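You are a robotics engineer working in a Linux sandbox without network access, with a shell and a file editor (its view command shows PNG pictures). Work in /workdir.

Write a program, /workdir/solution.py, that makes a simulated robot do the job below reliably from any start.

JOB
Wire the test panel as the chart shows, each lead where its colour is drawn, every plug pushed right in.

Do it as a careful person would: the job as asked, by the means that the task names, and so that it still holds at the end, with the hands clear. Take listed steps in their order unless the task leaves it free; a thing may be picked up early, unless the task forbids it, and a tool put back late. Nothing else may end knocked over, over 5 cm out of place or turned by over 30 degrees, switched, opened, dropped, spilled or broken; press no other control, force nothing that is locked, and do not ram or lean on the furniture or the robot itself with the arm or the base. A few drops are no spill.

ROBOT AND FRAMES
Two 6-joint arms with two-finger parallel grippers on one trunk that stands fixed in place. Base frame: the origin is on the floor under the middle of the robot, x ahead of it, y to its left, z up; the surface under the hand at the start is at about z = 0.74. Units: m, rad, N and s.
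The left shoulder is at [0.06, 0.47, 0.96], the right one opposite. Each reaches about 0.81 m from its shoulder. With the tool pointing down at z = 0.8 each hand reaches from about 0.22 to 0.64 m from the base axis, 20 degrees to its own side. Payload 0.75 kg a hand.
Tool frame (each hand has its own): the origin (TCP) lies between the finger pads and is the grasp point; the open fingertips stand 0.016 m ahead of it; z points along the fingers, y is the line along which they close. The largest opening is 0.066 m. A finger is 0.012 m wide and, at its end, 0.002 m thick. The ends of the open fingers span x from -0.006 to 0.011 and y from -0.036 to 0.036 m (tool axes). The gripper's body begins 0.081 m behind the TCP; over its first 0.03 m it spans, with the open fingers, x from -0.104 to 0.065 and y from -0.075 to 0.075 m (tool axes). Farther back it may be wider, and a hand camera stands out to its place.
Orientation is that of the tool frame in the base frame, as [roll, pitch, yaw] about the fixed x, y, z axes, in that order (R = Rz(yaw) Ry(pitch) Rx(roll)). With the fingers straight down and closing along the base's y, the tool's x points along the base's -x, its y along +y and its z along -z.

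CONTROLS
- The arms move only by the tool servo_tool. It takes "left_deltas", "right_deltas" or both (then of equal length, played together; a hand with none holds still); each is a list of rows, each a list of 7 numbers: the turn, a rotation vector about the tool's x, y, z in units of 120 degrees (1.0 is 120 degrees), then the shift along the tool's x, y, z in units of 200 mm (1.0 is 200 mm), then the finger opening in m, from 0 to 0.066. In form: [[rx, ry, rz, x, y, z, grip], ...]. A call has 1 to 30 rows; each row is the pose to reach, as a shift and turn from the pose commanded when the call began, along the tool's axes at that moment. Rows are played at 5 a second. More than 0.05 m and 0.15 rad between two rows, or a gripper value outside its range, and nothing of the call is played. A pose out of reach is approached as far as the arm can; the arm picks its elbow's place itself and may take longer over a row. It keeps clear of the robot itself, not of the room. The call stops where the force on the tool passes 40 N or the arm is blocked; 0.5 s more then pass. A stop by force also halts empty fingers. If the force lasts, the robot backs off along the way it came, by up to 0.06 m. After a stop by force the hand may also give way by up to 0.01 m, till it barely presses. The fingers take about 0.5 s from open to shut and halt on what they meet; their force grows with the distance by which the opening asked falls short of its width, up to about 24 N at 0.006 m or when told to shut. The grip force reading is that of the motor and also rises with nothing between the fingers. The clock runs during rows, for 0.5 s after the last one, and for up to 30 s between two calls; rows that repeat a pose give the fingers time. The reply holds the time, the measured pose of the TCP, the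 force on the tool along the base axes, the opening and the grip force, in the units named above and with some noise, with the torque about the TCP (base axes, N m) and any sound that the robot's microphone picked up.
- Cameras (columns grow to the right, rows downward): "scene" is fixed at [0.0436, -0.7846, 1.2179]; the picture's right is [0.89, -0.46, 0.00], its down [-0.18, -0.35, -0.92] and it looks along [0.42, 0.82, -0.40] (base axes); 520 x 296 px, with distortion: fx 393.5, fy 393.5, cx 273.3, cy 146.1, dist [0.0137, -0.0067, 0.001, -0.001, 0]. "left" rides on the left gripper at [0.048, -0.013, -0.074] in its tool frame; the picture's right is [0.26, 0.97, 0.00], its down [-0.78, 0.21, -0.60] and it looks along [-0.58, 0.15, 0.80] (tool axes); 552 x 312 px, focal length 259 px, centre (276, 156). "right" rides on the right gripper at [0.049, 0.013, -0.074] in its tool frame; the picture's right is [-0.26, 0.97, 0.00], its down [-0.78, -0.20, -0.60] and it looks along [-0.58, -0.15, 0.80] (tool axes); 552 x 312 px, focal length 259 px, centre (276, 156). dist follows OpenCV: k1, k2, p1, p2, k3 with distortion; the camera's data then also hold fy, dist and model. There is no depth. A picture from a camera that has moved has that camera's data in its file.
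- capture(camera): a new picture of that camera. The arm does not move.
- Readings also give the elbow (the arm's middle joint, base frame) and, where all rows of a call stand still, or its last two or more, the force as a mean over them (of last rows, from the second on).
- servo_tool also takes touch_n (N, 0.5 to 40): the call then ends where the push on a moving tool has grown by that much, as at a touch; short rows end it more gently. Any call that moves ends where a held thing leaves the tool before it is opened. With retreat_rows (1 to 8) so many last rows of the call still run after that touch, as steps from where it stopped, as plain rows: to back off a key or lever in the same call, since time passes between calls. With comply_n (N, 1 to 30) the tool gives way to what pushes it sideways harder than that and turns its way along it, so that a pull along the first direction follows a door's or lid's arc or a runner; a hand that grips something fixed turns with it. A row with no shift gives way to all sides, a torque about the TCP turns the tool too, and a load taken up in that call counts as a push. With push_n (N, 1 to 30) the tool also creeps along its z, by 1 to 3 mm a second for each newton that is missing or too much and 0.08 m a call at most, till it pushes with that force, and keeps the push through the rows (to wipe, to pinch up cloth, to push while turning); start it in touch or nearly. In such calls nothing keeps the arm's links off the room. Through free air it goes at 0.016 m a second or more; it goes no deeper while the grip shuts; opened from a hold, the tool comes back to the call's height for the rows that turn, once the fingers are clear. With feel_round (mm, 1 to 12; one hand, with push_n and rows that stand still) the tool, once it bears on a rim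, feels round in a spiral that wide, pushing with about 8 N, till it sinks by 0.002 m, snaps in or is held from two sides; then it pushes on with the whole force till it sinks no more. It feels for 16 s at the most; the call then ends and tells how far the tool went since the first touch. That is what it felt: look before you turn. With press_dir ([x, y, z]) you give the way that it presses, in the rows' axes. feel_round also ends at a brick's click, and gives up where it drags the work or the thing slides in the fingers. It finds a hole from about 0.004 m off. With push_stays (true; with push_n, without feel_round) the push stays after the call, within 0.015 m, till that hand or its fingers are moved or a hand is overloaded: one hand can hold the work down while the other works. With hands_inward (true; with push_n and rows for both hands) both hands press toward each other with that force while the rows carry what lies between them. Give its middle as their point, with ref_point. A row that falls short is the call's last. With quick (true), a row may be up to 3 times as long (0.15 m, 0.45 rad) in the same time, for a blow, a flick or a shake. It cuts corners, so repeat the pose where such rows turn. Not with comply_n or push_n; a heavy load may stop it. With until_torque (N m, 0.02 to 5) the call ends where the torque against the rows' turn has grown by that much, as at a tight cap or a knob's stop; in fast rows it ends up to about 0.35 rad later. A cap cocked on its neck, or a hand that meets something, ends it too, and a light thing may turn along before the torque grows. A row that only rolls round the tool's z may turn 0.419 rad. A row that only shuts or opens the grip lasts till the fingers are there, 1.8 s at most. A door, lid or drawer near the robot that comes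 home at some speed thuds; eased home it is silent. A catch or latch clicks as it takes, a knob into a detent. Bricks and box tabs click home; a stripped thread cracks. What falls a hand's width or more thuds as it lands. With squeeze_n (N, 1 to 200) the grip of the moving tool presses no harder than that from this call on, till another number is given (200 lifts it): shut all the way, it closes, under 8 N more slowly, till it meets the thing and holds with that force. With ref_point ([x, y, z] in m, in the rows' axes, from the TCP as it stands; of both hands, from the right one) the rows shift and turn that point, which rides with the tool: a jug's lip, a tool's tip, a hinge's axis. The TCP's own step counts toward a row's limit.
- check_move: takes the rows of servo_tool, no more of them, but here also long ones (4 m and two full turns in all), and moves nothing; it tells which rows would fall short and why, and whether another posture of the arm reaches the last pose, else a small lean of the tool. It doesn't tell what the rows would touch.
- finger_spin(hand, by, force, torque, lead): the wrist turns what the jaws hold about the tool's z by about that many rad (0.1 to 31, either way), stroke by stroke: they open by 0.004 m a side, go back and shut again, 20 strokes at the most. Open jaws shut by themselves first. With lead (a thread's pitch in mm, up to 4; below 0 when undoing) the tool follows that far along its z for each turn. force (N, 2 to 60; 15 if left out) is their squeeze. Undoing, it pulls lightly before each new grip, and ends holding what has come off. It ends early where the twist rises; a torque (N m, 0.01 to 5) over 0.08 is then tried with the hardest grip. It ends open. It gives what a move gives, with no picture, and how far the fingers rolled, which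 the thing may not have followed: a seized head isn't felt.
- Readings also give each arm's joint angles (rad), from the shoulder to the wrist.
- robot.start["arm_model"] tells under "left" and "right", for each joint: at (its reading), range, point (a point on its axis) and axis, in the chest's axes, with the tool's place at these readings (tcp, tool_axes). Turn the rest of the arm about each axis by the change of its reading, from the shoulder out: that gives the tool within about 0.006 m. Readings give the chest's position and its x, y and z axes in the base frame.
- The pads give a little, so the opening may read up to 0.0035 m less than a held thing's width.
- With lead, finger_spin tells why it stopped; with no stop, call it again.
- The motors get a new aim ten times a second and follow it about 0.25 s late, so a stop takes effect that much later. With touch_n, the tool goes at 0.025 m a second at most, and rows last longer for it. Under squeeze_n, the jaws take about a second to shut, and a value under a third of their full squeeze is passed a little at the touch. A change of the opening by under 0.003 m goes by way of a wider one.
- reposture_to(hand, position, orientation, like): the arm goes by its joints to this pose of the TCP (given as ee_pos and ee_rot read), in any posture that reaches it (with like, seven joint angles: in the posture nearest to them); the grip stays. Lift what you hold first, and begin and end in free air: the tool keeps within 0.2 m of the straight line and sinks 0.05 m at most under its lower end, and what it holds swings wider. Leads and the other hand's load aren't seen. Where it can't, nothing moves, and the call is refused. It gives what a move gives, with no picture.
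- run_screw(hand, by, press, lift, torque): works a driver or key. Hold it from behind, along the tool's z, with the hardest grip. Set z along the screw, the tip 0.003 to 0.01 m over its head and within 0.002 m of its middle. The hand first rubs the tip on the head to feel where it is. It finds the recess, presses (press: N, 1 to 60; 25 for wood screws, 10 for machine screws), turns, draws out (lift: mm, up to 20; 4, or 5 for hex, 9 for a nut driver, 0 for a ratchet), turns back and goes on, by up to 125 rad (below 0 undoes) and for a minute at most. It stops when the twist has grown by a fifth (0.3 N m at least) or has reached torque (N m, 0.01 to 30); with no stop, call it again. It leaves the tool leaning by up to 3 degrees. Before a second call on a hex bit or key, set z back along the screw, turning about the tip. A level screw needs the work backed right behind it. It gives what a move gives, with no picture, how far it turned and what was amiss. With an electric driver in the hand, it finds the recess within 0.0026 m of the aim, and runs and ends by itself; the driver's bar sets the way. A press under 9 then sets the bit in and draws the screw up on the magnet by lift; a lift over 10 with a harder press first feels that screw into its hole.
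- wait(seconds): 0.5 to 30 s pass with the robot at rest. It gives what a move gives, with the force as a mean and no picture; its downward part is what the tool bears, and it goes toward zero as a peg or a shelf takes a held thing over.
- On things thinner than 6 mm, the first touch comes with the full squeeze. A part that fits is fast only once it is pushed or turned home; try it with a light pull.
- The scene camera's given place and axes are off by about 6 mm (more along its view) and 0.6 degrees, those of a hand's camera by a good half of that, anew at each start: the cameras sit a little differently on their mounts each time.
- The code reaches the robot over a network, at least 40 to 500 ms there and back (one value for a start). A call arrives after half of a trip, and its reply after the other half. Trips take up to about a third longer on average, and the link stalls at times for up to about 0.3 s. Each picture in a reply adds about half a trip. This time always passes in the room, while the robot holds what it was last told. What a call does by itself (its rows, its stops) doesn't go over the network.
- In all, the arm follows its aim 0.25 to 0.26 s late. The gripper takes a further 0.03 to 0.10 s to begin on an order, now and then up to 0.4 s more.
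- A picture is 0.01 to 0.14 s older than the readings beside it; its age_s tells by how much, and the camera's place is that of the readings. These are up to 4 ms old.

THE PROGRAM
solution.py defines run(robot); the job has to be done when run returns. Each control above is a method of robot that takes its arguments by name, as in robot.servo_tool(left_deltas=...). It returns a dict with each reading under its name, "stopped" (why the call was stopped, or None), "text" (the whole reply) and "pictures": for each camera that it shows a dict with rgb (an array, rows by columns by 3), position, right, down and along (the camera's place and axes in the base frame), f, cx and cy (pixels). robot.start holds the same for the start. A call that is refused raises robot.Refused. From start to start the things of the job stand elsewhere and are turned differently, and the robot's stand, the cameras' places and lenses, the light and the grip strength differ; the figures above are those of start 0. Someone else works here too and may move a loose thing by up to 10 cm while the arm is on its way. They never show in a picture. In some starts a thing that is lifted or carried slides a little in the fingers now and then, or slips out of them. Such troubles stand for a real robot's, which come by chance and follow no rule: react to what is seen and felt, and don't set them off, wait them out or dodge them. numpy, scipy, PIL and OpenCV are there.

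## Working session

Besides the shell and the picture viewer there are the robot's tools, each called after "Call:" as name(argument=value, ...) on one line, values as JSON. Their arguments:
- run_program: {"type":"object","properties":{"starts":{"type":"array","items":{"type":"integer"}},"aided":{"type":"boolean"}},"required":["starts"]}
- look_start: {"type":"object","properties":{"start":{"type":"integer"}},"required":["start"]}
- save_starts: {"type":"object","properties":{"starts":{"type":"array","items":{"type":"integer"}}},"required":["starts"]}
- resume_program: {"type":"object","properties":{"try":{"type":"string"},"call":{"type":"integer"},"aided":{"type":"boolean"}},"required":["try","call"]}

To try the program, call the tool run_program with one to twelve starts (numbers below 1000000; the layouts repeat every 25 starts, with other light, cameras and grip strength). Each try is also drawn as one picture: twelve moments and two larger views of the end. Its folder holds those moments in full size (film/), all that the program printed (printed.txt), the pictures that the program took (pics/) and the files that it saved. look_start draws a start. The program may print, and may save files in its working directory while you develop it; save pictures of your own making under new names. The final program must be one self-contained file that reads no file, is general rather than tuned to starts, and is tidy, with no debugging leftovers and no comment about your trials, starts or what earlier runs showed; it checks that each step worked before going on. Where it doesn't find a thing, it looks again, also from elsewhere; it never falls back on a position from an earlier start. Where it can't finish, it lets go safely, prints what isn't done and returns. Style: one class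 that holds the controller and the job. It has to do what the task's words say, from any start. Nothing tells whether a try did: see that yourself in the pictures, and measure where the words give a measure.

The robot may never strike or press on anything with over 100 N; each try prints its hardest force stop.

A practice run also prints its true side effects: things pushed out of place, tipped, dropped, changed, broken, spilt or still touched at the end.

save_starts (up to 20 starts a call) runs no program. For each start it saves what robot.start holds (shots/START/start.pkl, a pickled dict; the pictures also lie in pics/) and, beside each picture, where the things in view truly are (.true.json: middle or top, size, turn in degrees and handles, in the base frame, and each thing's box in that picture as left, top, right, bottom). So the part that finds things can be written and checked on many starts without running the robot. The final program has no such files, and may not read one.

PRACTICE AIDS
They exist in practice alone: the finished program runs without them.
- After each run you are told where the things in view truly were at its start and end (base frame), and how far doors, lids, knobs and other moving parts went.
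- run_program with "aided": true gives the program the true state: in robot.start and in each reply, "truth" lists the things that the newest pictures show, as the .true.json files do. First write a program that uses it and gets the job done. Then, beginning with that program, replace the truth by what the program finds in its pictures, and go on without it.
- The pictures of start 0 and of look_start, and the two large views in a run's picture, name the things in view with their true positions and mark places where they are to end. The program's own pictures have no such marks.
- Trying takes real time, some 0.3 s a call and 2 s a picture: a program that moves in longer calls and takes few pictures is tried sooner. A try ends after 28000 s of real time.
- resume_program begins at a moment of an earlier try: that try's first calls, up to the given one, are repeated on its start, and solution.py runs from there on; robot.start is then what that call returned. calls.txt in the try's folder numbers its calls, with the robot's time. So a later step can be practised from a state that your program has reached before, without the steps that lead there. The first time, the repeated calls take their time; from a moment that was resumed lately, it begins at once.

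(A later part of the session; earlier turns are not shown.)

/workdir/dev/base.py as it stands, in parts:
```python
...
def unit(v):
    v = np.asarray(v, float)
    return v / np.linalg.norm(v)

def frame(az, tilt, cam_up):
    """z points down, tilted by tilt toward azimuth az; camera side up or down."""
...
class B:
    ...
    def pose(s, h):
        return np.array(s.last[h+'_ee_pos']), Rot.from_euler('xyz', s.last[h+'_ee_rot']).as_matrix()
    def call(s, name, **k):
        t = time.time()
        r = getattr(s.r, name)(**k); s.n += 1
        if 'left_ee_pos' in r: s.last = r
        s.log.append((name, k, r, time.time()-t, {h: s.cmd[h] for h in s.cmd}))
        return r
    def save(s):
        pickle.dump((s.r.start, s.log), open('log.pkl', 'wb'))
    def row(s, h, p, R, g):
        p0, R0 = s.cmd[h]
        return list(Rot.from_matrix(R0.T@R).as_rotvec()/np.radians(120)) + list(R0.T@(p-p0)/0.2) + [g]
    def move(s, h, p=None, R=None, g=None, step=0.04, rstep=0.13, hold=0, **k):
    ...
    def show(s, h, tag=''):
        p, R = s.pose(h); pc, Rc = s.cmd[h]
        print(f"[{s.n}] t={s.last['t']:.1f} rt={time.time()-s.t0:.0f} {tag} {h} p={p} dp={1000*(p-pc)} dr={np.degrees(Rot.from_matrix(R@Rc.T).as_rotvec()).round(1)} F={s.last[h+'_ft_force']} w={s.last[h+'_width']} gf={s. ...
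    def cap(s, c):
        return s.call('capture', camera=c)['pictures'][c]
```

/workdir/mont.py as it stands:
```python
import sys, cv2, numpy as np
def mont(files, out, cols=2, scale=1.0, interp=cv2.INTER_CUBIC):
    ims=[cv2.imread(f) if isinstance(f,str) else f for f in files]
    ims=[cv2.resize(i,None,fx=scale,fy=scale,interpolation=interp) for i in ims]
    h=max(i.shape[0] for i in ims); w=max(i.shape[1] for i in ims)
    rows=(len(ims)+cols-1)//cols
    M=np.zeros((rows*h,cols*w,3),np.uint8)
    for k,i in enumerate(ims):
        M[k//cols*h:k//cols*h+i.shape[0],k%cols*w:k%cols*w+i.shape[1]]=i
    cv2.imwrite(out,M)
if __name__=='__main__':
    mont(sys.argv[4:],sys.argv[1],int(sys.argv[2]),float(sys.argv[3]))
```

View /workdir/v/a.png

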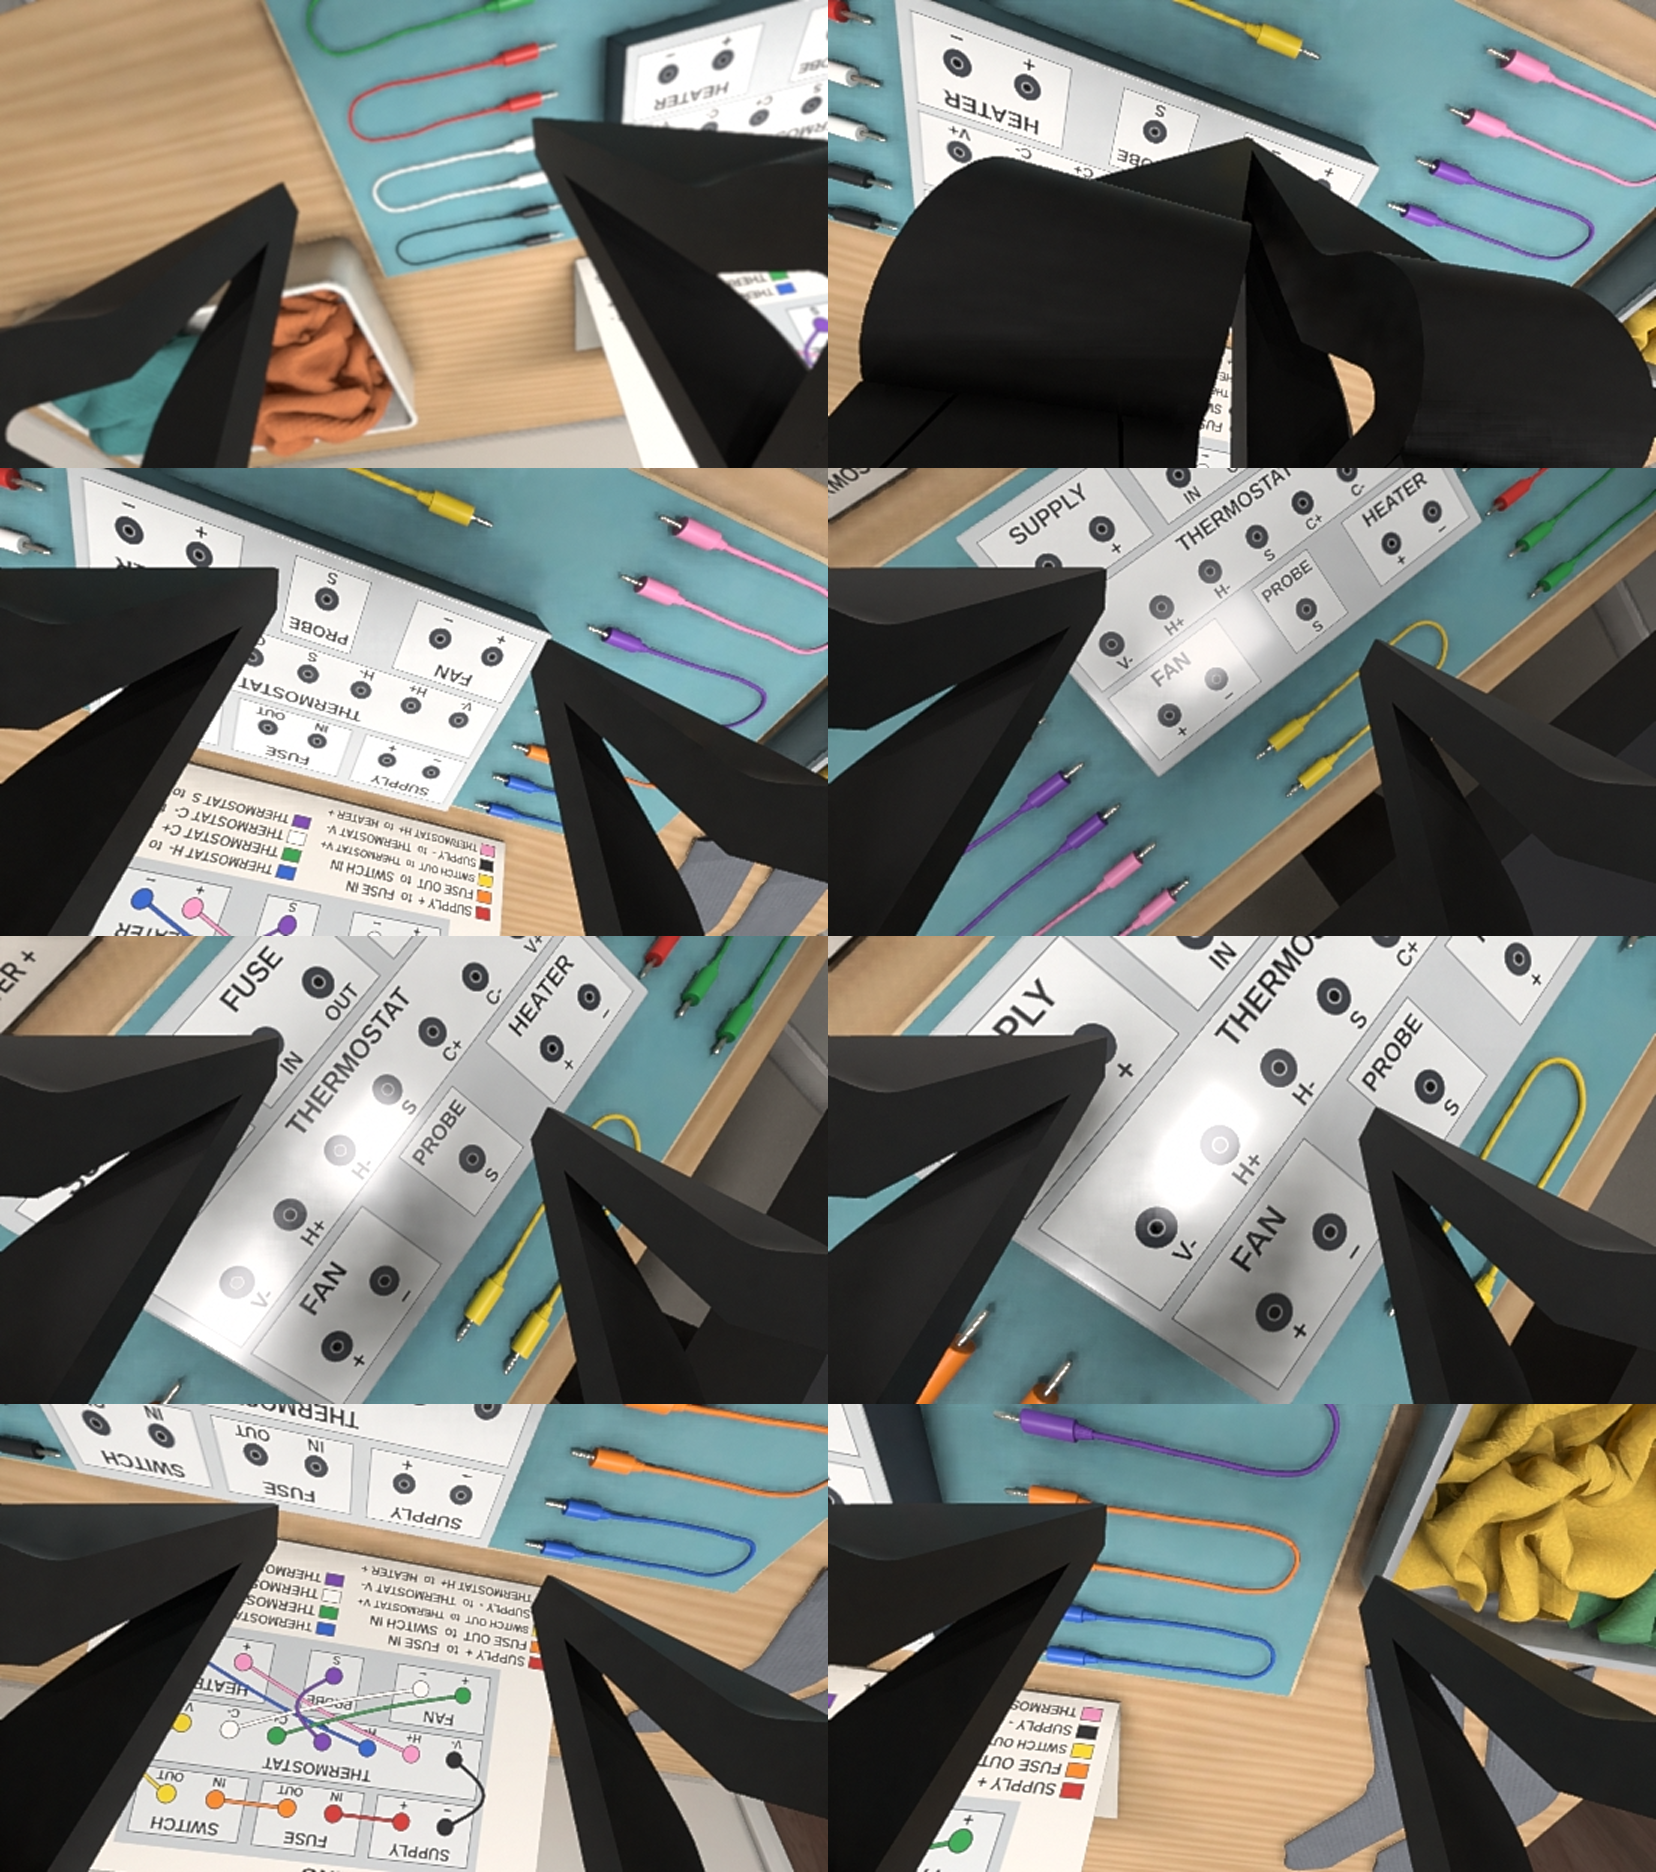

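```bash
cd /workdir; cat > dev/meas1.py <<'E'
import cv2, numpy as np, json
from scipy.optimize import least_squares
from scipy.spatial.transform import Rotation as Rot
np.set_printoptions(precision=4, suppress=True, linewidth=200)
P='runs/004_start0/pics/'
# socket ids: row 0 far (6), row 1 (7), row 2 near (5), left to right
# rough clicks in montage (scale 1.5, tile 828x468)
def T(x,y,c,r): return ((x-828*c+0.5)/1.5-0.5,(y-468*r+0.5)/1.5-0.5)
obs={
'004_left':{17:T(957,63,1,0),16:T(1027,87,1,0),15:T(1155,131,1,0),12:T(959,152,1,0)},
'007_left':{17:T(128,530,0,1),15:T(326,599,0,1),14:T(440,638,0,1),13:T(492,656,0,1),9:T(308,673,0,1),8:T(360,689,0,1),7:T(410,705,0,1),6:T(458,719,0,1),3:T(267,727,0,1),2:T(317,741,0,1),1:T(387,760,0,1),0:T(431,772,0,1)},
'009_left':{1:T(1101,529,1,1),6:T(1111,644,1,1),7:T(1161,607,1,1),8:T(1210,572,1,1),9:T(1257,537,1,1),10:T(1302,503,1,1),13:T(1169,715,1,1),14:T(1216,679,1,1),15:T(1306,609,1,1),16:T(1391,543,1,1),17:T(1432,511,1,1)},
'012_left':{3:T(318,982,0,2),11:T(475,976,0,2),10:T(432,1031,0,2),9:T(387,1089,0,2),8:T(339,1150,0,2),7:T(290,1214,0,2),13:T(336,1346,0,2),14:T(384,1280,0,2),15:T(472,1159,0,2),16:T(552,1048,0,2),17:T(589,997,0,2)},
'015_left':{9:T(1334,996,1,2),8:T(1279,1068,1,2),6:T(1156,1227,1,2),13:T(1274,1312,1,2),14:T(1329,1232,1,2),15:T(1430,1087,1,2),16:T(1518,958,1,2)},
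'020_left':{5:T(105,1425,0,3),4:T(161,1436,0,3),3:T(255,1454,0,3),2:T(316,1466,0,3),1:T(404,1483,0,3),0:T(461,1494,0,3)},
}
def refine(g,u,v):
    for it in range(3):
        r=16
        p=cv2.getRectSubPix(g,(2*r+1,2*r+1),(u,v)).astype(np.float32)
        p=cv2.resize(p,None,fx=4,fy=4,interpolation=cv2.INTER_CUBIC)
        c=p.shape[0]//2
        lo=np.percentile(p[c-20:c+20,c-20:c+20],30); hi=np.percentile(p,80)
        m=(p<(lo+hi)/2).astype(np.uint8)
        cs,_=cv2.findContours(m,cv2.RETR_EXTERNAL,cv2.CHAIN_APPROX_NONE)
        cs=[k for k in cs if cv2.pointPolygonTest(k,(c,c),False)>0]
        if not cs: return u,v,0
        e=cv2.fitEllipse(cs[0])
        u+= (e[0][0]+0.5)/4-0.5-r; v+=(e[0][1]+0.5)/4-0.5-r
    return u,v,max(e[1])/4
cams={}
for k in obs:
    g=cv2.imread(P+k+'.png',0); cams[k]=json.load(open(P+k+'.json'))
    for i in obs[k]:
        u,v,d=refine(g,*obs[k][i]); 
        if np.hypot(u-obs[k][i][0],v-obs[k][i][1])>1.5: print('big',k,i,obs[k][i],u,v); u,v=obs[k][i]
        obs[k][i]=(u,v,d)
K=list(obs)
def cam(k,x):
    c=cams[k]; R=np.array([c['right'],c['down'],c['along']]).T
    return Rot.from_rotvec(x[:3]).as_matrix()@R, np.array(c['position'])+x[3:6]
ys=[.108,.072,.018,-.018,-.072,-.108]+[.108-.036*i for i in range(7)]+[.108,.072,0,-.072,-.108]
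xs=[.5]*6+[.45]*7+[.4]*5
x0=np.r_[np.zeros(6*len(K)),np.c_[xs,np.array(ys)-.03].ravel(),0.785,258.6]
def res(x):
    r=[]; S=x[6*len(K):-2].reshape(-1,2)
    for j,k in enumerate(K):
        R,p=cam(k,x[6*j:6*j+6])
        for i,(u,v,d) in obs[k].items():
            q=R.T@(np.r_[S[i],x[-2]]-p); r+=[x[-1]*q[0]/q[2]+275.5-u,x[-1]*q[1]/q[2]+155.5-v]
        r+=list(x[6*j:6*j+3]/0.05*.2)+list(x[6*j+3:6*j+6]/0.005*.2)
    return np.array(r+[(x[-1]-258.6)/20])
s=least_squares(res,x0,x_scale='jac'); x=s.x
print(np.sqrt(np.mean(s.fun**2)),x[-2:])
for j,k in enumerate(K): print(k,np.degrees(x[6*j:6*j+3]),1000*x[6*j+3:6*j+6])
S=x[6*len(K):-2].reshape(-1,2); d=S[6]-S[12]; a=np.arctan2(-d[0],d[1]); print('angle',np.degrees(a),S[9])
Rr=np.array([[np.cos(a),-np.sin(a)],[np.sin(a),np.cos(a)]]); print(((S-S[9])@Rr*1000).round(1).T)
for j,k in enumerate(K):
    R,p=cam(k,x[6*j:6*j+6]); print(k,[round(1000*d*(R.T@(np.r_[S[i],x[-2]]-p))[2]/258.6,1) for i,(u,v,d) in obs[k].items()])
E
python3 dev/meas1.py
```

```text
big 020_left 5 (69.83333333333333, 13.833333333333334) 63.72102387746175 12.085941632588705
0.11490296625848213 [  0.7995 256.604 ]
004_left [-0.808   2.6144  0.7605] [-2.8095  3.4524  2.9424]
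007_left [-0.7756  3.8973  0.7182] [2.5144 3.3217 4.6267]
009_left [-2.7865  4.894   1.1129] [-0.3341  1.3654 -5.5772]
012_left [-2.4299  5.6694  0.8511] [-1.408  -1.7654 -1.8404]
015_left [-2.7123  5.4985  1.1913] [ 3.5743 -3.7159  0.0043]
020_left [-2.8136  2.0382  0.9124] [-1.5372 -2.6582 -0.1558]
angle -4.904882426170217 [ 0.4235 -0.0441]
[[  55.8   55.6   55.4   55.2   54.8   55.2    0.3    0.2    0.2    0.    -0.2   -0.3    0.3  -55.1  -55.3  -55.4  -55.6  -55.7]
 [ 112.7   75.    18.7  -18.7  -74.9 -107.5  112.9   75.2   37.6    0.   -37.3  -74.7 -112.9  113.    75.4    0.3  -74.5 -112. ]]
004_left [np.float64(18.1), np.float64(17.0), np.float64(14.9), np.float64(17.1)]
007_left [np.float64(18.1), np.float64(14.9), np.float64(14.3), np.float64(14.6), np.float64(14.7), np.float64(14.4), np.float64(14.3), np.float64(14.3), np.float64(14.8), np.float64(14.4), np.float64(14.0), np.float64(14.1)]
009_left [np.float64(15.6), np.float64(15.2), np.float64(15.0), np.float64(14.9), np.float64(14.9), np.float64(15.0), np.float64(14.6), np.float64(14.7), np.float64(14.5), np.float64(14.7), np.float64(14.8)]
012_left [np.float64(15.5), np.float64(14.8), np.float64(14.8), np.float64(15.0), np.float64(15.1), np.float64(15.3), np.float64(15.5), np.float64(15.1), np.float64(14.4), np.float64(14.4), np.float64(14.5)]
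015_left [np.float64(14.8), np.float64(14.6), np.float64(5.0), np.float64(14.9), np.float64(14.6), np.float64(14.5), np.float64(14.7)]
020_left [np.float64(20.2), np.float64(18.7), np.float64(16.9), np.float64(15.7), np.float64(14.4), np.float64(14.4)]
```

```bash
cd /workdir; cat >> dev/base.py <<'E'

class Arm:
    J = [0, 1, 3, 4, 5, 6]
    def __init__(s, m, chest):
        s.at = np.array(m['at'])[s.J]; s.rng = np.array(m['range'])[s.J]
        s.pt = np.array(m['point'])[s.J] + chest; s.ax = np.array([unit(m['axis'][j]) for j in s.J])
        s.p = np.array(m['tcp']) + chest
        u, _, v = np.linalg.svd(np.array(m['tool_axes']).T); s.R = u@v
    def fk(s, q, jac=False):
        R = np.eye(3); t = np.zeros(3); A = []; P = []
        for a, p, d in zip(s.ax, s.pt, q-s.at):
            A.append(R@a); P.append(R@p+t)
            Q = cv2.Rodrigues(a*d)[0]
            t = t+R@(p-Q@p); R = R@Q
        p = R@s.p+t
        if jac:
            A = np.array(A)
            return p, R@s.R, np.vstack([np.cross(A, p-np.array(P)).T, A.T])
        return p, R@s.R
    def ik(s, p, R, q):
        q = np.array(q, float)
        for _ in range(60):
            a, b, J = s.fk(q, True)
            e = np.r_[p-a, 0.2*cv2.Rodrigues(R@b.T)[0].ravel()]
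            if np.linalg.norm(e) < 1e-4: return q
            J[3:] *= 0.2
            d = np.linalg.solve(J.T@J+1e-5*np.eye(6), J.T@e)
            q += d*min(1, 0.4/np.abs(d).max())
        return None
E
cat > dev/t_ik.py <<'E'
exec(open('dev/base.py').read())
st,log=pickle.load(open('runs/004_start0/log.pkl','rb'))
A={h:Arm(st['arm_model'][h],np.array([0,0,.96])) for h in ('left','right')}
for l in log:
    r=l[2]
    if 'left_ee_pos' in r:
      for h in A:
        q=np.array(r[h+'_joint angles'])[Arm.J]; p,R=A[h].fk(q)
        print((1000*(p-r[h+'_ee_pos'])).round(1),np.degrees(Rot.from_matrix(R@Rot.from_euler('xyz',r[h+'_ee_rot']).as_matrix().T).as_rotvec()).round(1),end=' ')
      print()
for h in A:
    p,R,J=A[h].fk(np.zeros(6),True); print(h,p,'\n',R,'\n',J)
for p in [(0.27,.18,.77),(.55,.18,.77),(.6,.13,.77),(.27,.28,.77),(.6,.28,.77)]:
  for T in (0,45):
    for q0 in ([.6,.5,1.5,0,1.2,2],[.6,.5,1.5,0,1.2,-2],[.6,.5,1.5,2,-1,0]):
        print(p,T,A['left'].ik(np.array(p),frame(-90,T,True),q0))
E
python3 dev/t_ik.py
```

```text
[ 0.5  0.6 -0.3] [ 0.1 -0.   0.1] [ 0.1 -0.1 -0.1] [-0.1 -0.  -0. ] 
[ 0.2 -0.1  0.4] [-0.1 -0.   0. ] [-0.1  0.1 -0.1] [-0.  -0.1  0. ] 
[0.3 0.3 0.6] [ 0. -0.  0.] [ 0.2 -0.2 -0.1] [-0.  -0.1 -0.1] 
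[-0.1 -0.3  0.2] [-0.  -0.1 -0. ] [-0.1 -0.3  0. ] [-0.  -0.1  0. ] 
[0.2 0.1 0.6] [-0.  -0.1 -0.1] [ 0.2 -0.1  0.1] [-0.  -0.1  0. ] 
[ 0.2 -0.1  0.3] [-0.  0. -0.] [-0.1 -0.3 -0.4] [-0.1 -0.   0. ] 
[ 0.4 -0.1  0.3] [-0.1  0.   0.1] [ 0.  -0.2  0.1] [-0.  -0.1  0. ] 
[ 0.1 -0.5  0.3] [-0.1  0.   0.1] [-0.1  0.2  0.1] [0.1 0.  0. ] 
[ 0.2  0.5 -0.1] [0.1 0.  0. ] [-0.1  0.2  0.1] [0.1 0.  0. ] 
[ 0.2 -0.6  0.1] [-0.   0.  -0.1] [-0.3  0.1  0.3] [-0.   0.1  0. ] 
[0.4 0.4 0. ] [ 0.1 -0.   0.1] [-0.3  0.1  0.2] [-0.   0.1  0. ] 
left [0.1195 0.47   1.7597] 
 [[ 1.      0.0007 -0.0007]
 [-0.0007  1.     -0.    ]
 [ 0.0007  0.      1.    ]] 
 [[-0.      0.7997  0.4997 -0.      0.1997 -0.    ]
 [-0.0595  0.0001  0.     -0.      0.      0.    ]
 [-0.     -0.0595  0.      0.      0.      0.    ]
 [ 0.     -0.0001 -0.0001 -0.     -0.0001 -0.0001]
 [ 0.      1.      1.     -0.      1.      0.    ]
 [-1.      0.      0.     -1.     -0.     -1.    ]]
right [ 0.1197 -0.47    1.7598] 
 [[ 1.     -0.0007 -0.0008]
 [ 0.0007  1.      0.    ]
 [ 0.0008 -0.      1.    ]] 
 [[-0.      0.7998  0.4997 -0.      0.1997 -0.    ]
 [ 0.0597 -0.0001 -0.      0.     -0.     -0.0001]
 [ 0.     -0.0597 -0.0001  0.      0.      0.    ]
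 [ 0.      0.0001  0.0001  0.0001  0.0002 -0.    ]
 [ 0.      1.      1.     -0.      1.      0.    ]
 [ 1.      0.      0.      1.     -0.      1.    ]]
(0.27, 0.18, 0.77) 0 [0.9441 0.4223 2.073  0.0008 0.6456 2.5134]
(0.27, 0.18, 0.77) 0 [ 0.9441  0.4223  2.073   0.0008  0.6456 -3.7698]
(0.27, 0.18, 0.77) 0 [ 0.944   0.4223  2.0732  3.1425 -0.6455 -0.6284]
(0.27, 0.18, 0.77) 45 [0.6161 0.4587 2.4438 1.9497 0.6709 0.3154]
(0.27, 0.18, 0.77) 45 [ 0.6163  0.4585  2.4439  1.9499  0.6709 -5.9677]
(0.27, 0.18, 0.77) 45 [ 0.6164  0.4586  2.4439  5.0918 -0.6709 -2.8264]
(0.55, 0.18, 0.77) 0 [0.5344 1.0122 0.8941 0.0008 1.2348 2.104 ]
(0.55, 0.18, 0.77) 0 [ 0.5344  1.0125  0.8934  0.0008  1.2352 -4.1791]
(0.55, 0.18, 0.77) 0 [ 0.5343  1.0124  0.8939  3.1424 -1.2349 -1.0377]
(0.55, 0.18, 0.77) 45 [0.2947 0.9192 1.3094 1.0015 0.934  1.2271]
(0.55, 0.18, 0.77) 45 [ 0.2947  0.9192  1.3094  1.0015  0.934  -5.0561]
(0.55, 0.18, 0.77) 45 [ 0.2947  0.9192  1.3097  4.1433 -0.9339 -1.9148]
(0.6, 0.13, 0.77) 0 None
(0.6, 0.13, 0.77) 0 None
(0.6, 0.13, 0.77) 0 None
(0.6, 0.13, 0.77) 45 [0.3527 1.1551 0.8108 0.8721 1.05   1.5155]
(0.6, 0.13, 0.77) 45 [ 0.3527  1.1551  0.8108  0.8721  1.05   -4.7677]
(0.6, 0.13, 0.77) 45 [ 0.3527  1.155   0.8114  4.0139 -1.0498 -1.6265]
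(0.27, 0.28, 0.77) 0 [0.7354 0.2743 2.3647 0.0013 0.502  2.3042]
(0.27, 0.28, 0.77) 0 [ 0.7354  0.2743  2.3647  0.0013  0.5019 -3.9789]
(0.27, 0.28, 0.77) 0 [ 0.7352  0.2743  2.3649  3.1429 -0.5018 -0.8376]
(0.27, 0.28, 0.77) 45 [0.2278 0.4248 2.591  1.6719 0.7655 0.1765]
(0.27, 0.28, 0.77) 45 [ 0.2278  0.4248  2.591   1.6719  0.7655 -6.1067]
(0.27, 0.28, 0.77) 45 [ 0.2281  0.4247  2.5912  4.8138 -0.7655 -2.9652]
(0.6, 0.28, 0.77) 0 [0.3383 1.0277 0.8629 0.0008 1.2507 1.9079]
(0.6, 0.28, 0.77) 0 [ 0.3383  1.0273  0.8637  0.0008  1.2503 -4.3752]
(0.6, 0.28, 0.77) 0 [ 0.3382  1.0276  0.8632  3.1425 -1.2505 -1.2338]
(0.6, 0.28, 0.77) 45 [0.09   1.0149 1.1048 0.8912 1.1341 1.2148]
(0.6, 0.28, 0.77) 45 [ 0.09    1.0149  1.1049  0.8912  1.1341 -5.0685]
(0.6, 0.28, 0.77) 45 [ 0.09    1.0149  1.1052  4.0329 -1.134  -1.9271]
```

```bash
cd /workdir; cat >> dev/base.py <<'E'

def jq(b, h):
    return np.array(b.last[h+'_joint angles'])[Arm.J]
def goto(b, h, p, R, q0=None):
    A = Arm(b.r.start['arm_model'][h], np.array([0, 0, .96]))
    q = A.ik(np.array(p), R, jq(b, h) if q0 is None else q0)
    like = list(q[:2])+[0.0]+list(q[2:])
    r = b.call('reposture_to', hand=h, position=[float(v) for v in p], orientation=[float(v) for v in Rot.from_matrix(R).as_euler('xyz')], like=[float(v) for v in like])
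    b.cmd[h] = (np.array(p, float), R)
    b.show(h, 'goto')
    return r
def extra(r):
    return [l for l in r['text'].split('\n') if not any(k in l for k in ('_ee_', '_ft_', '_torque', '_width', 'gripper_force', 'joint angles', 'elbow', 'chest', 'joints allow'))]
E
cat > dev/e2.py <<'E'
def run(robot):
    b = B(robot)
    def see():
        b.cap('right'); b.cap('left'); b.cap('scene')
    try:
        goto(b, 'left', [0.30, 0.02, 0.90], frame(-75, 85, True), [1.0,.8,1.2,1.0,0.5,1.5])
        R = frame(90, 50, True)
        goto(b, 'right', [0.39, -0.28, 0.85], R, [.5,.5,2,1.5,.8,.5])
        b.move('right', g=0.035, hold=2); see()
        b.move('right', [0.39, -0.250, 0.79]); b.show('right'); see()
        r = b.move('right', [0.39, -0.250, 0.745], touch_n=4); b.show('right'); print(extra(r)); see()
        r = b.move('right', g=0.0); b.show('right'); print(extra(r)); see()
        b.cmd['right'] = b.pose('right')
        b.move('right', b.cmd['right'][0]+[0, 0, 0.06]); b.show('right'); see()
        b.move('right', b.cmd['right'][0]+[0, 0, 0.08]); b.show('right'); see()
        print([(l[0], round(l[3], 1)) for l in b.log])
    finally:
        b.save()
E
cat dev/base.py dev/e2.py > solution.py
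```

```text
(no output)
```

Call:
run_program(starts=[0])

```text
start 0: the program ran to its end; ended at 22 s after 26 calls; force stops 0; side effects: red lead b is still touched; picture: runs/005_start0/film.png
truly, at the start (base frame, m): red test lead middle [0.37, -0.336, 0.754]; red test plug middle [0.35, -0.24, 0.757], turned -97.0 degrees; red test plug middle [0.39, -0.24, 0.757], turned -86.0 degrees; orange test lead middle [0.45, 0.276, 0.754]; orange test plug middle [0.43, 0.18, 0.757], turned -96.0 degrees; orange test plug middle [0.47, 0.18, 0.757], turned -84.0 degrees; yellow test lead middle [0.292, -0.066, 0.754]; yellow test plug middle [0.272, 0.03, 0.757], turned -72.0 degrees; yellow test plug middle [0.312, 0.03, 0.757], turned -106.0 degrees; black test lead middle [0.53, -0.336, 0.754]; black test plug middle [0.51, -0.24, 0.757], turned -106.0 degrees; black test plug middle [0.55, -0.24, 0.757], turned -57.0 degrees; pink test lead middle [0.29, 0.276, 0.754]; pink test plug middle [0.27, 0.18, 0.757], turned -116.0 degrees; pink test plug middle [0.31, 0.18, 0.757], turned -57.0 degrees; blue test lead middle [0.53, 0.276, 0.754]
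truly, at the end (base frame, m): red test lead middle [0.367, -0.327, 0.828]; red test plug middle [0.343, -0.237, 0.76], turned 164.0 degrees; red test plug middle [0.379, -0.239, 0.895], turned 1.0 degrees; orange test lead middle [0.45, 0.276, 0.754]; yellow test lead middle [0.292, -0.066, 0.754]; yellow test plug middle [0.272, 0.03, 0.757], turned -72.0 degrees; yellow test plug middle [0.312, 0.03, 0.757], turned -106.0 degrees; black test lead middle [0.53, -0.336, 0.754]; black test plug middle [0.51, -0.24, 0.757], turned -106.0 degrees; black test plug middle [0.55, -0.24, 0.757], turned -57.0 degrees; pink test lead middle [0.29, 0.276, 0.754]; pink test plug middle [0.27, 0.18, 0.757], turned -116.0 degrees; pink test plug middle [0.31, 0.18, 0.757], turned -57.0 degrees; blue test lead middle [0.53, 0.276, 0.754]; green test lead middle [0.29, -0.336, 0.754]; green test plug middle [0.27, -0.24, 0.757], turned -106.0 degrees
[1] t=4.0 rt=2 goto left p=[0.2981 0.0196 0.8976] dp=[-1.9 -0.4 -2.4] dr=[ 0.1  0.2 -0.5] F=[0.2, -0.7, 2.7] w=0.0659 gf=0.1 q=[0.939, 0.518, 0.0, 2.215, 2.717, 1.103, 0.168]
[2] t=6.3 rt=2 goto right p=[ 0.3894 -0.2794  0.8493] dp=[-0.6  0.6 -0.7] dr=[-0.2  0.4  0.4] F=[2.2, 0.4, 2.9] w=0.066 gf=0.0 q=[0.113, 0.347, 0.0, 2.169, 1.178, 0.967, 0.794]
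[7] t=10.3 rt=6  right p=[ 0.3833 -0.2522  0.7881] dp=[-6.7 -2.2 -1.9] dr=[-0.3  0.9  0.4] F=[-4.5, -0.7, 3.6] w=0.0351 gf=0.0 q=[0.197, 0.534, 0.0, 2.164, 1.368, 0.873, 0.602]
STOP stopped in row 2 (right hand): the force on the tool changed by as much as was asked; the commanded pose now lies on the row's line, as far along as the tool got
[11] t=13.4 rt=9  right p=[ 0.3867 -0.252   0.7716] dp=[-3.3 -2.  26.6] dr=[-0.3  1.4 -0.6] F=[1.7, -0.2, 1.3] w=0.0351 gf=0.1 q=[0.197, 0.59, 0.0, 2.147, 1.408, 0.864, 0.564]
['t: 13.4', "stopped in row 2 (right hand): the force on the tool changed by as much as was asked; the commanded pose now lies on the row's line, as far along as the tool got"]
[15] t=15.9 rt=12  right p=[ 0.3869 -0.2519  0.7718] dp=[-3.1 -1.9 26.8] dr=[-0.2  1.3 -0.7] F=[0.7, -0.1, 2.7] w=0.0108 gf=23.5 q=[0.197, 0.588, 0.0, 2.147, 1.408, 0.864, 0.564]
['t: 15.9', 'left_mean force: [-0.07, 0.14, -1.03]', 'right_mean force: [0.14, -0.12, 1.27]']
[19] t=18.3 rt=16  right p=[ 0.3864 -0.2524  0.829 ] dp=[-0.5 -0.5 -2.8] dr=[-0.2 -0.3  0.4] F=[5.4, 2.1, -4.5] w=0.0108 gf=24.3 q=[0.197, 0.408, 0.0, 2.168, 1.274, 0.899, 0.761]
[23] t=20.7 rt=21  right p=[ 0.3804 -0.2521  0.9067] dp=[-6.5 -0.2 -5.1] dr=[-0.2  0.5  0.4] F=[-0.8, 0.6, -4.3] w=0.0109 gf=23.3 q=[0.201, 0.187, 0.0, 2.149, 1.105, 0.995, 1.054]
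[('reposture_to', 1.5), ('reposture_to', 1.0), ('servo_tool', 0.8), ('capture', 0.5), ('capture', 0.9), ('capture', 0.6), ('servo_tool', 0.6), ('capture', 0.5), ('capture', 0.5), ('capture', 0.5), ('servo_tool', 1.3), ('capture', 0.7), ('capture', 0.8), ('capture', 0.8), ('servo_tool', 1.4), ('capture', 0.8), ('capture', 0.9), ('capture', 0.9), ('servo_tool', 1.7), ('capture', 0.7), ('capture', 0.8), ('capture', 0.9), ('servo_tool', 1.6), ('capture', 0.7), ('capture', 0.9), ('capture', 1.0)]
```

```bash
cd /workdir; P=runs/005_start0/pics; ls $P/*.png | tr '\n' ' '; F=$(ls $P/*.png | tail -18); python3 mont.py v/a.png 3 1 $F
```

```text
runs/005_start0/pics/000_left.png runs/005_start0/pics/000_right.png runs/005_start0/pics/000_scene.png runs/005_start0/pics/005_right.png runs/005_start0/pics/006_left.png runs/005_start0/pics/007_scene.png runs/005_start0/pics/009_right.png runs/005_start0/pics/010_left.png runs/005_start0/pics/011_scene.png runs/005_start0/pics/013_right.png runs/005_start0/pics/014_left.png runs/005_start0/pics/015_scene.png runs/005_start0/pics/017_right.png runs/005_start0/pics/018_left.png runs/005_start0/pics/019_scene.png runs/005_start0/pics/021_right.png runs/005_start0/pics/022_left.png runs/005_start0/pics/023_scene.png runs/005_start0/pics/025_right.png runs/005_start0/pics/026_left.png runs/005_start0/pics/027_scene.png 
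```

View /workdir/v/a.png

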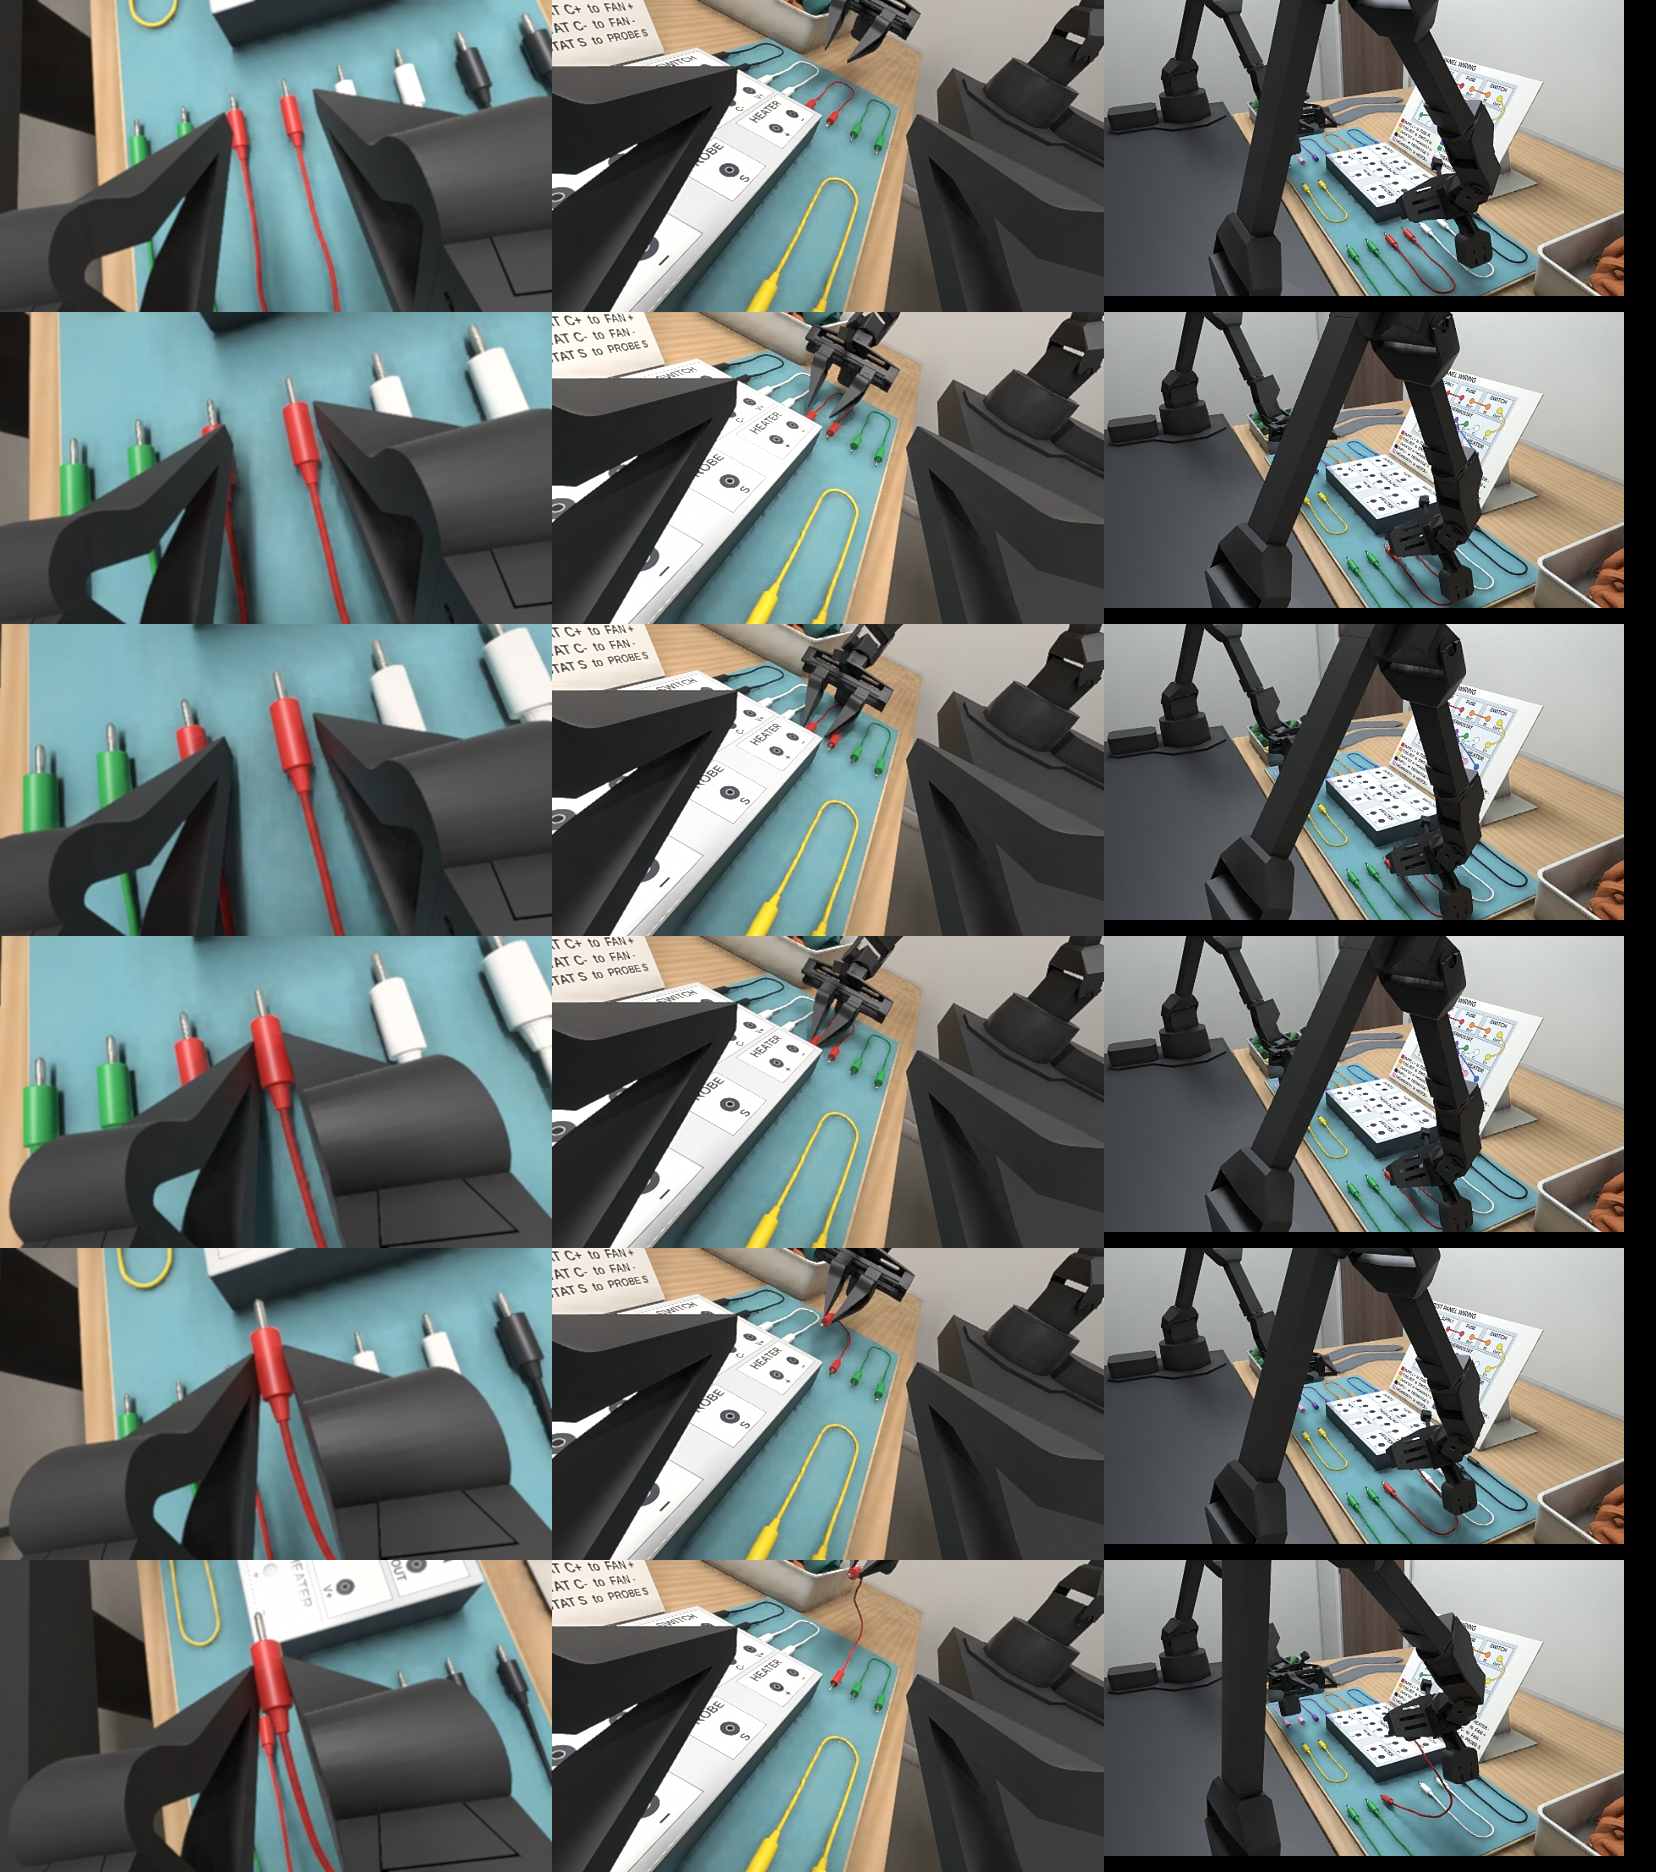

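```bash
cd /workdir; P=runs/005_start0/pics; python3 - <<'E'
import cv2
from mont import mont
P='runs/005_start0/pics/'
a=cv2.imread(P+'013_right.png')[30:200,240:340]; b=cv2.imread(P+'021_right.png')[30:200,220:320]; c=cv2.imread(P+'022_left.png')[20:150,230:370]
mont([a,b,c],'v/a.png',3,4)
E
cat > dev/e3.py <<'E'
def run(robot):
    b = B(robot); b.grip['right']=0.0
    def see():
        b.cap('right'); b.cap('left'); b.cap('scene')
    try:
        goto(b, 'left', [0.30, 0.12, 0.92], frame(-55, 80, True), [1.0,.8,1.2,2.7,1.0,0.2])
        goto(b, 'right', [0.38, -0.22, 0.93], frame(80, 50, True)); see()
        p, R = b.cmd['right']
        for i in range(3):
            b.move('right', R=b.cmd['right'][1]@Rot.from_rotvec([0,0,-np.pi/3]).as_matrix(), rstep=0.14); b.show('right'); see()
        b.move('right', [0.375, -0.155, 0.87], frame(60,50,False)); b.show('right'); see()
        b.move('right', [0.375, -0.155, 0.85], frame(60,50,False)); b.show('right'); see()
        print([(l[0], round(l[3], 1)) for l in b.log])
    finally:
        b.save()
E
cat dev/base.py dev/e3.py > solution.py
```

```text
(no output)
```

View /workdir/v/a.png

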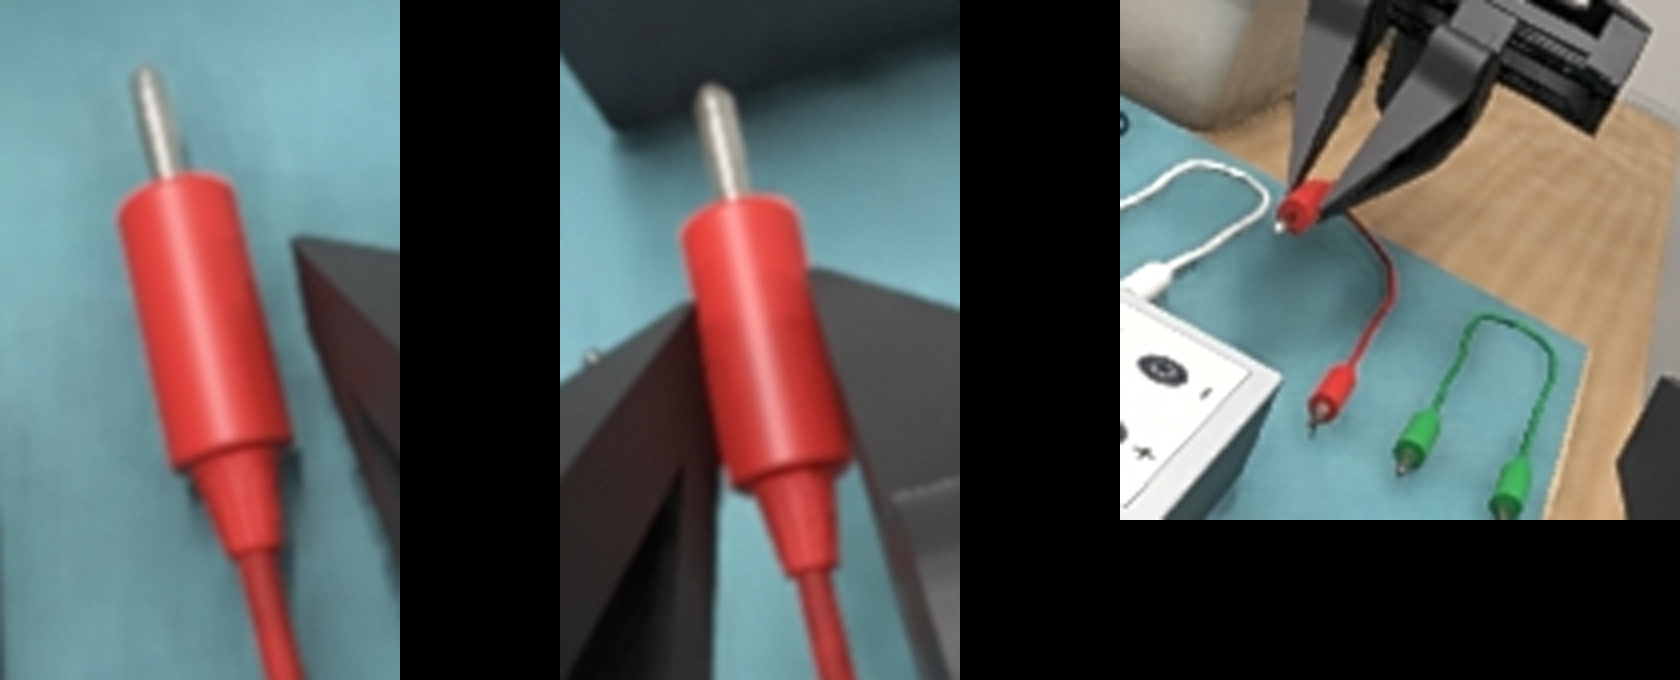

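Call:
resume_program(try="runs/005_start0", call=23)

```text
start 0: the program crashed; ended at 21 s after 1 calls; force stops 0; side effects: red lead b is still touched; picture: runs/006_start0/film.png
truly, at the start (base frame, m): red test lead middle [0.37, -0.336, 0.754]; red test plug middle [0.35, -0.24, 0.757], turned -97.0 degrees; red test plug middle [0.39, -0.24, 0.757], turned -86.0 degrees; orange test lead middle [0.45, 0.276, 0.754]; orange test plug middle [0.43, 0.18, 0.757], turned -96.0 degrees; orange test plug middle [0.47, 0.18, 0.757], turned -84.0 degrees; yellow test lead middle [0.292, -0.066, 0.754]; yellow test plug middle [0.272, 0.03, 0.757], turned -72.0 degrees; yellow test plug middle [0.312, 0.03, 0.757], turned -106.0 degrees; black test lead middle [0.53, -0.336, 0.754]; black test plug middle [0.51, -0.24, 0.757], turned -106.0 degrees; black test plug middle [0.55, -0.24, 0.757], turned -57.0 degrees; pink test lead middle [0.29, 0.276, 0.754]; pink test plug middle [0.27, 0.18, 0.757], turned -116.0 degrees; pink test plug middle [0.31, 0.18, 0.757], turned -57.0 degrees; blue test lead middle [0.53, 0.276, 0.754]
truly, at the end (base frame, m): red test lead middle [0.366, -0.328, 0.827]; red test plug middle [0.343, -0.237, 0.76], turned 162.0 degrees; red test plug middle [0.379, -0.24, 0.894], turned -38.0 degrees; orange test lead middle [0.45, 0.276, 0.754]; orange test plug middle [0.43, 0.18, 0.757], turned -96.0 degrees; orange test plug middle [0.47, 0.18, 0.757], turned -84.0 degrees; yellow test lead middle [0.292, -0.066, 0.754]; yellow test plug middle [0.272, 0.03, 0.757], turned -72.0 degrees; yellow test plug middle [0.312, 0.03, 0.757], turned -106.0 degrees; black test lead middle [0.53, -0.336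, 0.754]; black test plug middle [0.51, -0.24, 0.757], turned -106.0 degrees; black test plug middle [0.55, -0.24, 0.757], turned -57.0 degrees; pink test lead middle [0.29, 0.276, 0.754]; pink test plug middle [0.27, 0.18, 0.757], turned -116.0 degrees; pink test plug middle [0.31, 0.18, 0.757], turned -57.0 degrees; blue test lead middle [0.53, 0.276, 0.754]
Traceback (most recent call last):
  File "solution.py", line 107, in run
    goto(b, 'left', [0.30, 0.12, 0.92], frame(-55, 80, True), [1.0,.8,1.2,2.7,1.0,0.2])
    ~~~~^^^^^^^^^^^^^^^^^^^^^^^^^^^^^^^^^^^^^^^^^^^^^^^^^^^^^^^^^^^^^^^^^^^^^^^^^^^^^^^
  File "solution.py", line 96, in goto
    r = b.call('reposture_to', hand=h, position=[float(v) for v in p], orientation=[float(v) for v in Rot.from_matrix(R).as_euler('xyz')], like=[float(v) for v in like])
  File "solution.py", line 30, in call
    r = getattr(s.r, name)(**k); s.n += 1
Refused: it found no way there; nothing moved
```

```bash
cd /workdir; cat >> dev/base.py <<'E'

def jmove(b, h, p, R, q0=None, speed=1.0):
    A = Arm(b.r.start['arm_model'][h], np.array([0, 0, .96]))
    qa = A.ik(*b.cmd[h], jq(b, h))
    qb = A.ik(np.array(p), R, qa if q0 is None else q0)
    print('jmove', qa, qb)
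    n = 1
    while True:
        P = [A.fk(qa+(qb-qa)*i/n) for i in range(n+1)]
        if all(np.linalg.norm(a[0]-c[0]) < 0.04*speed and Rot.from_matrix(a[1].T@c[1]).magnitude() < 0.14*speed for a, c in zip(P, P[1:])): break
        n += 1
    P = P[1:]
    for i in range(0, len(P), 20):
        c = P[i:i+20]
        rows = [[float(v) for v in b.row(h, a, d, b.grip[h])] for a, d in c]
        b.cmd[h] = c[-1]
        r = b.call('servo_tool', **{h+'_deltas': rows})
        if len(extra(r)) > 1: print(extra(r))
    b.show(h, 'jmove')
E
sed -i 's/goto(/jmove(/' dev/e3.py; cat dev/base.py dev/e3.py > solution.py
```

```text
(no output)
```

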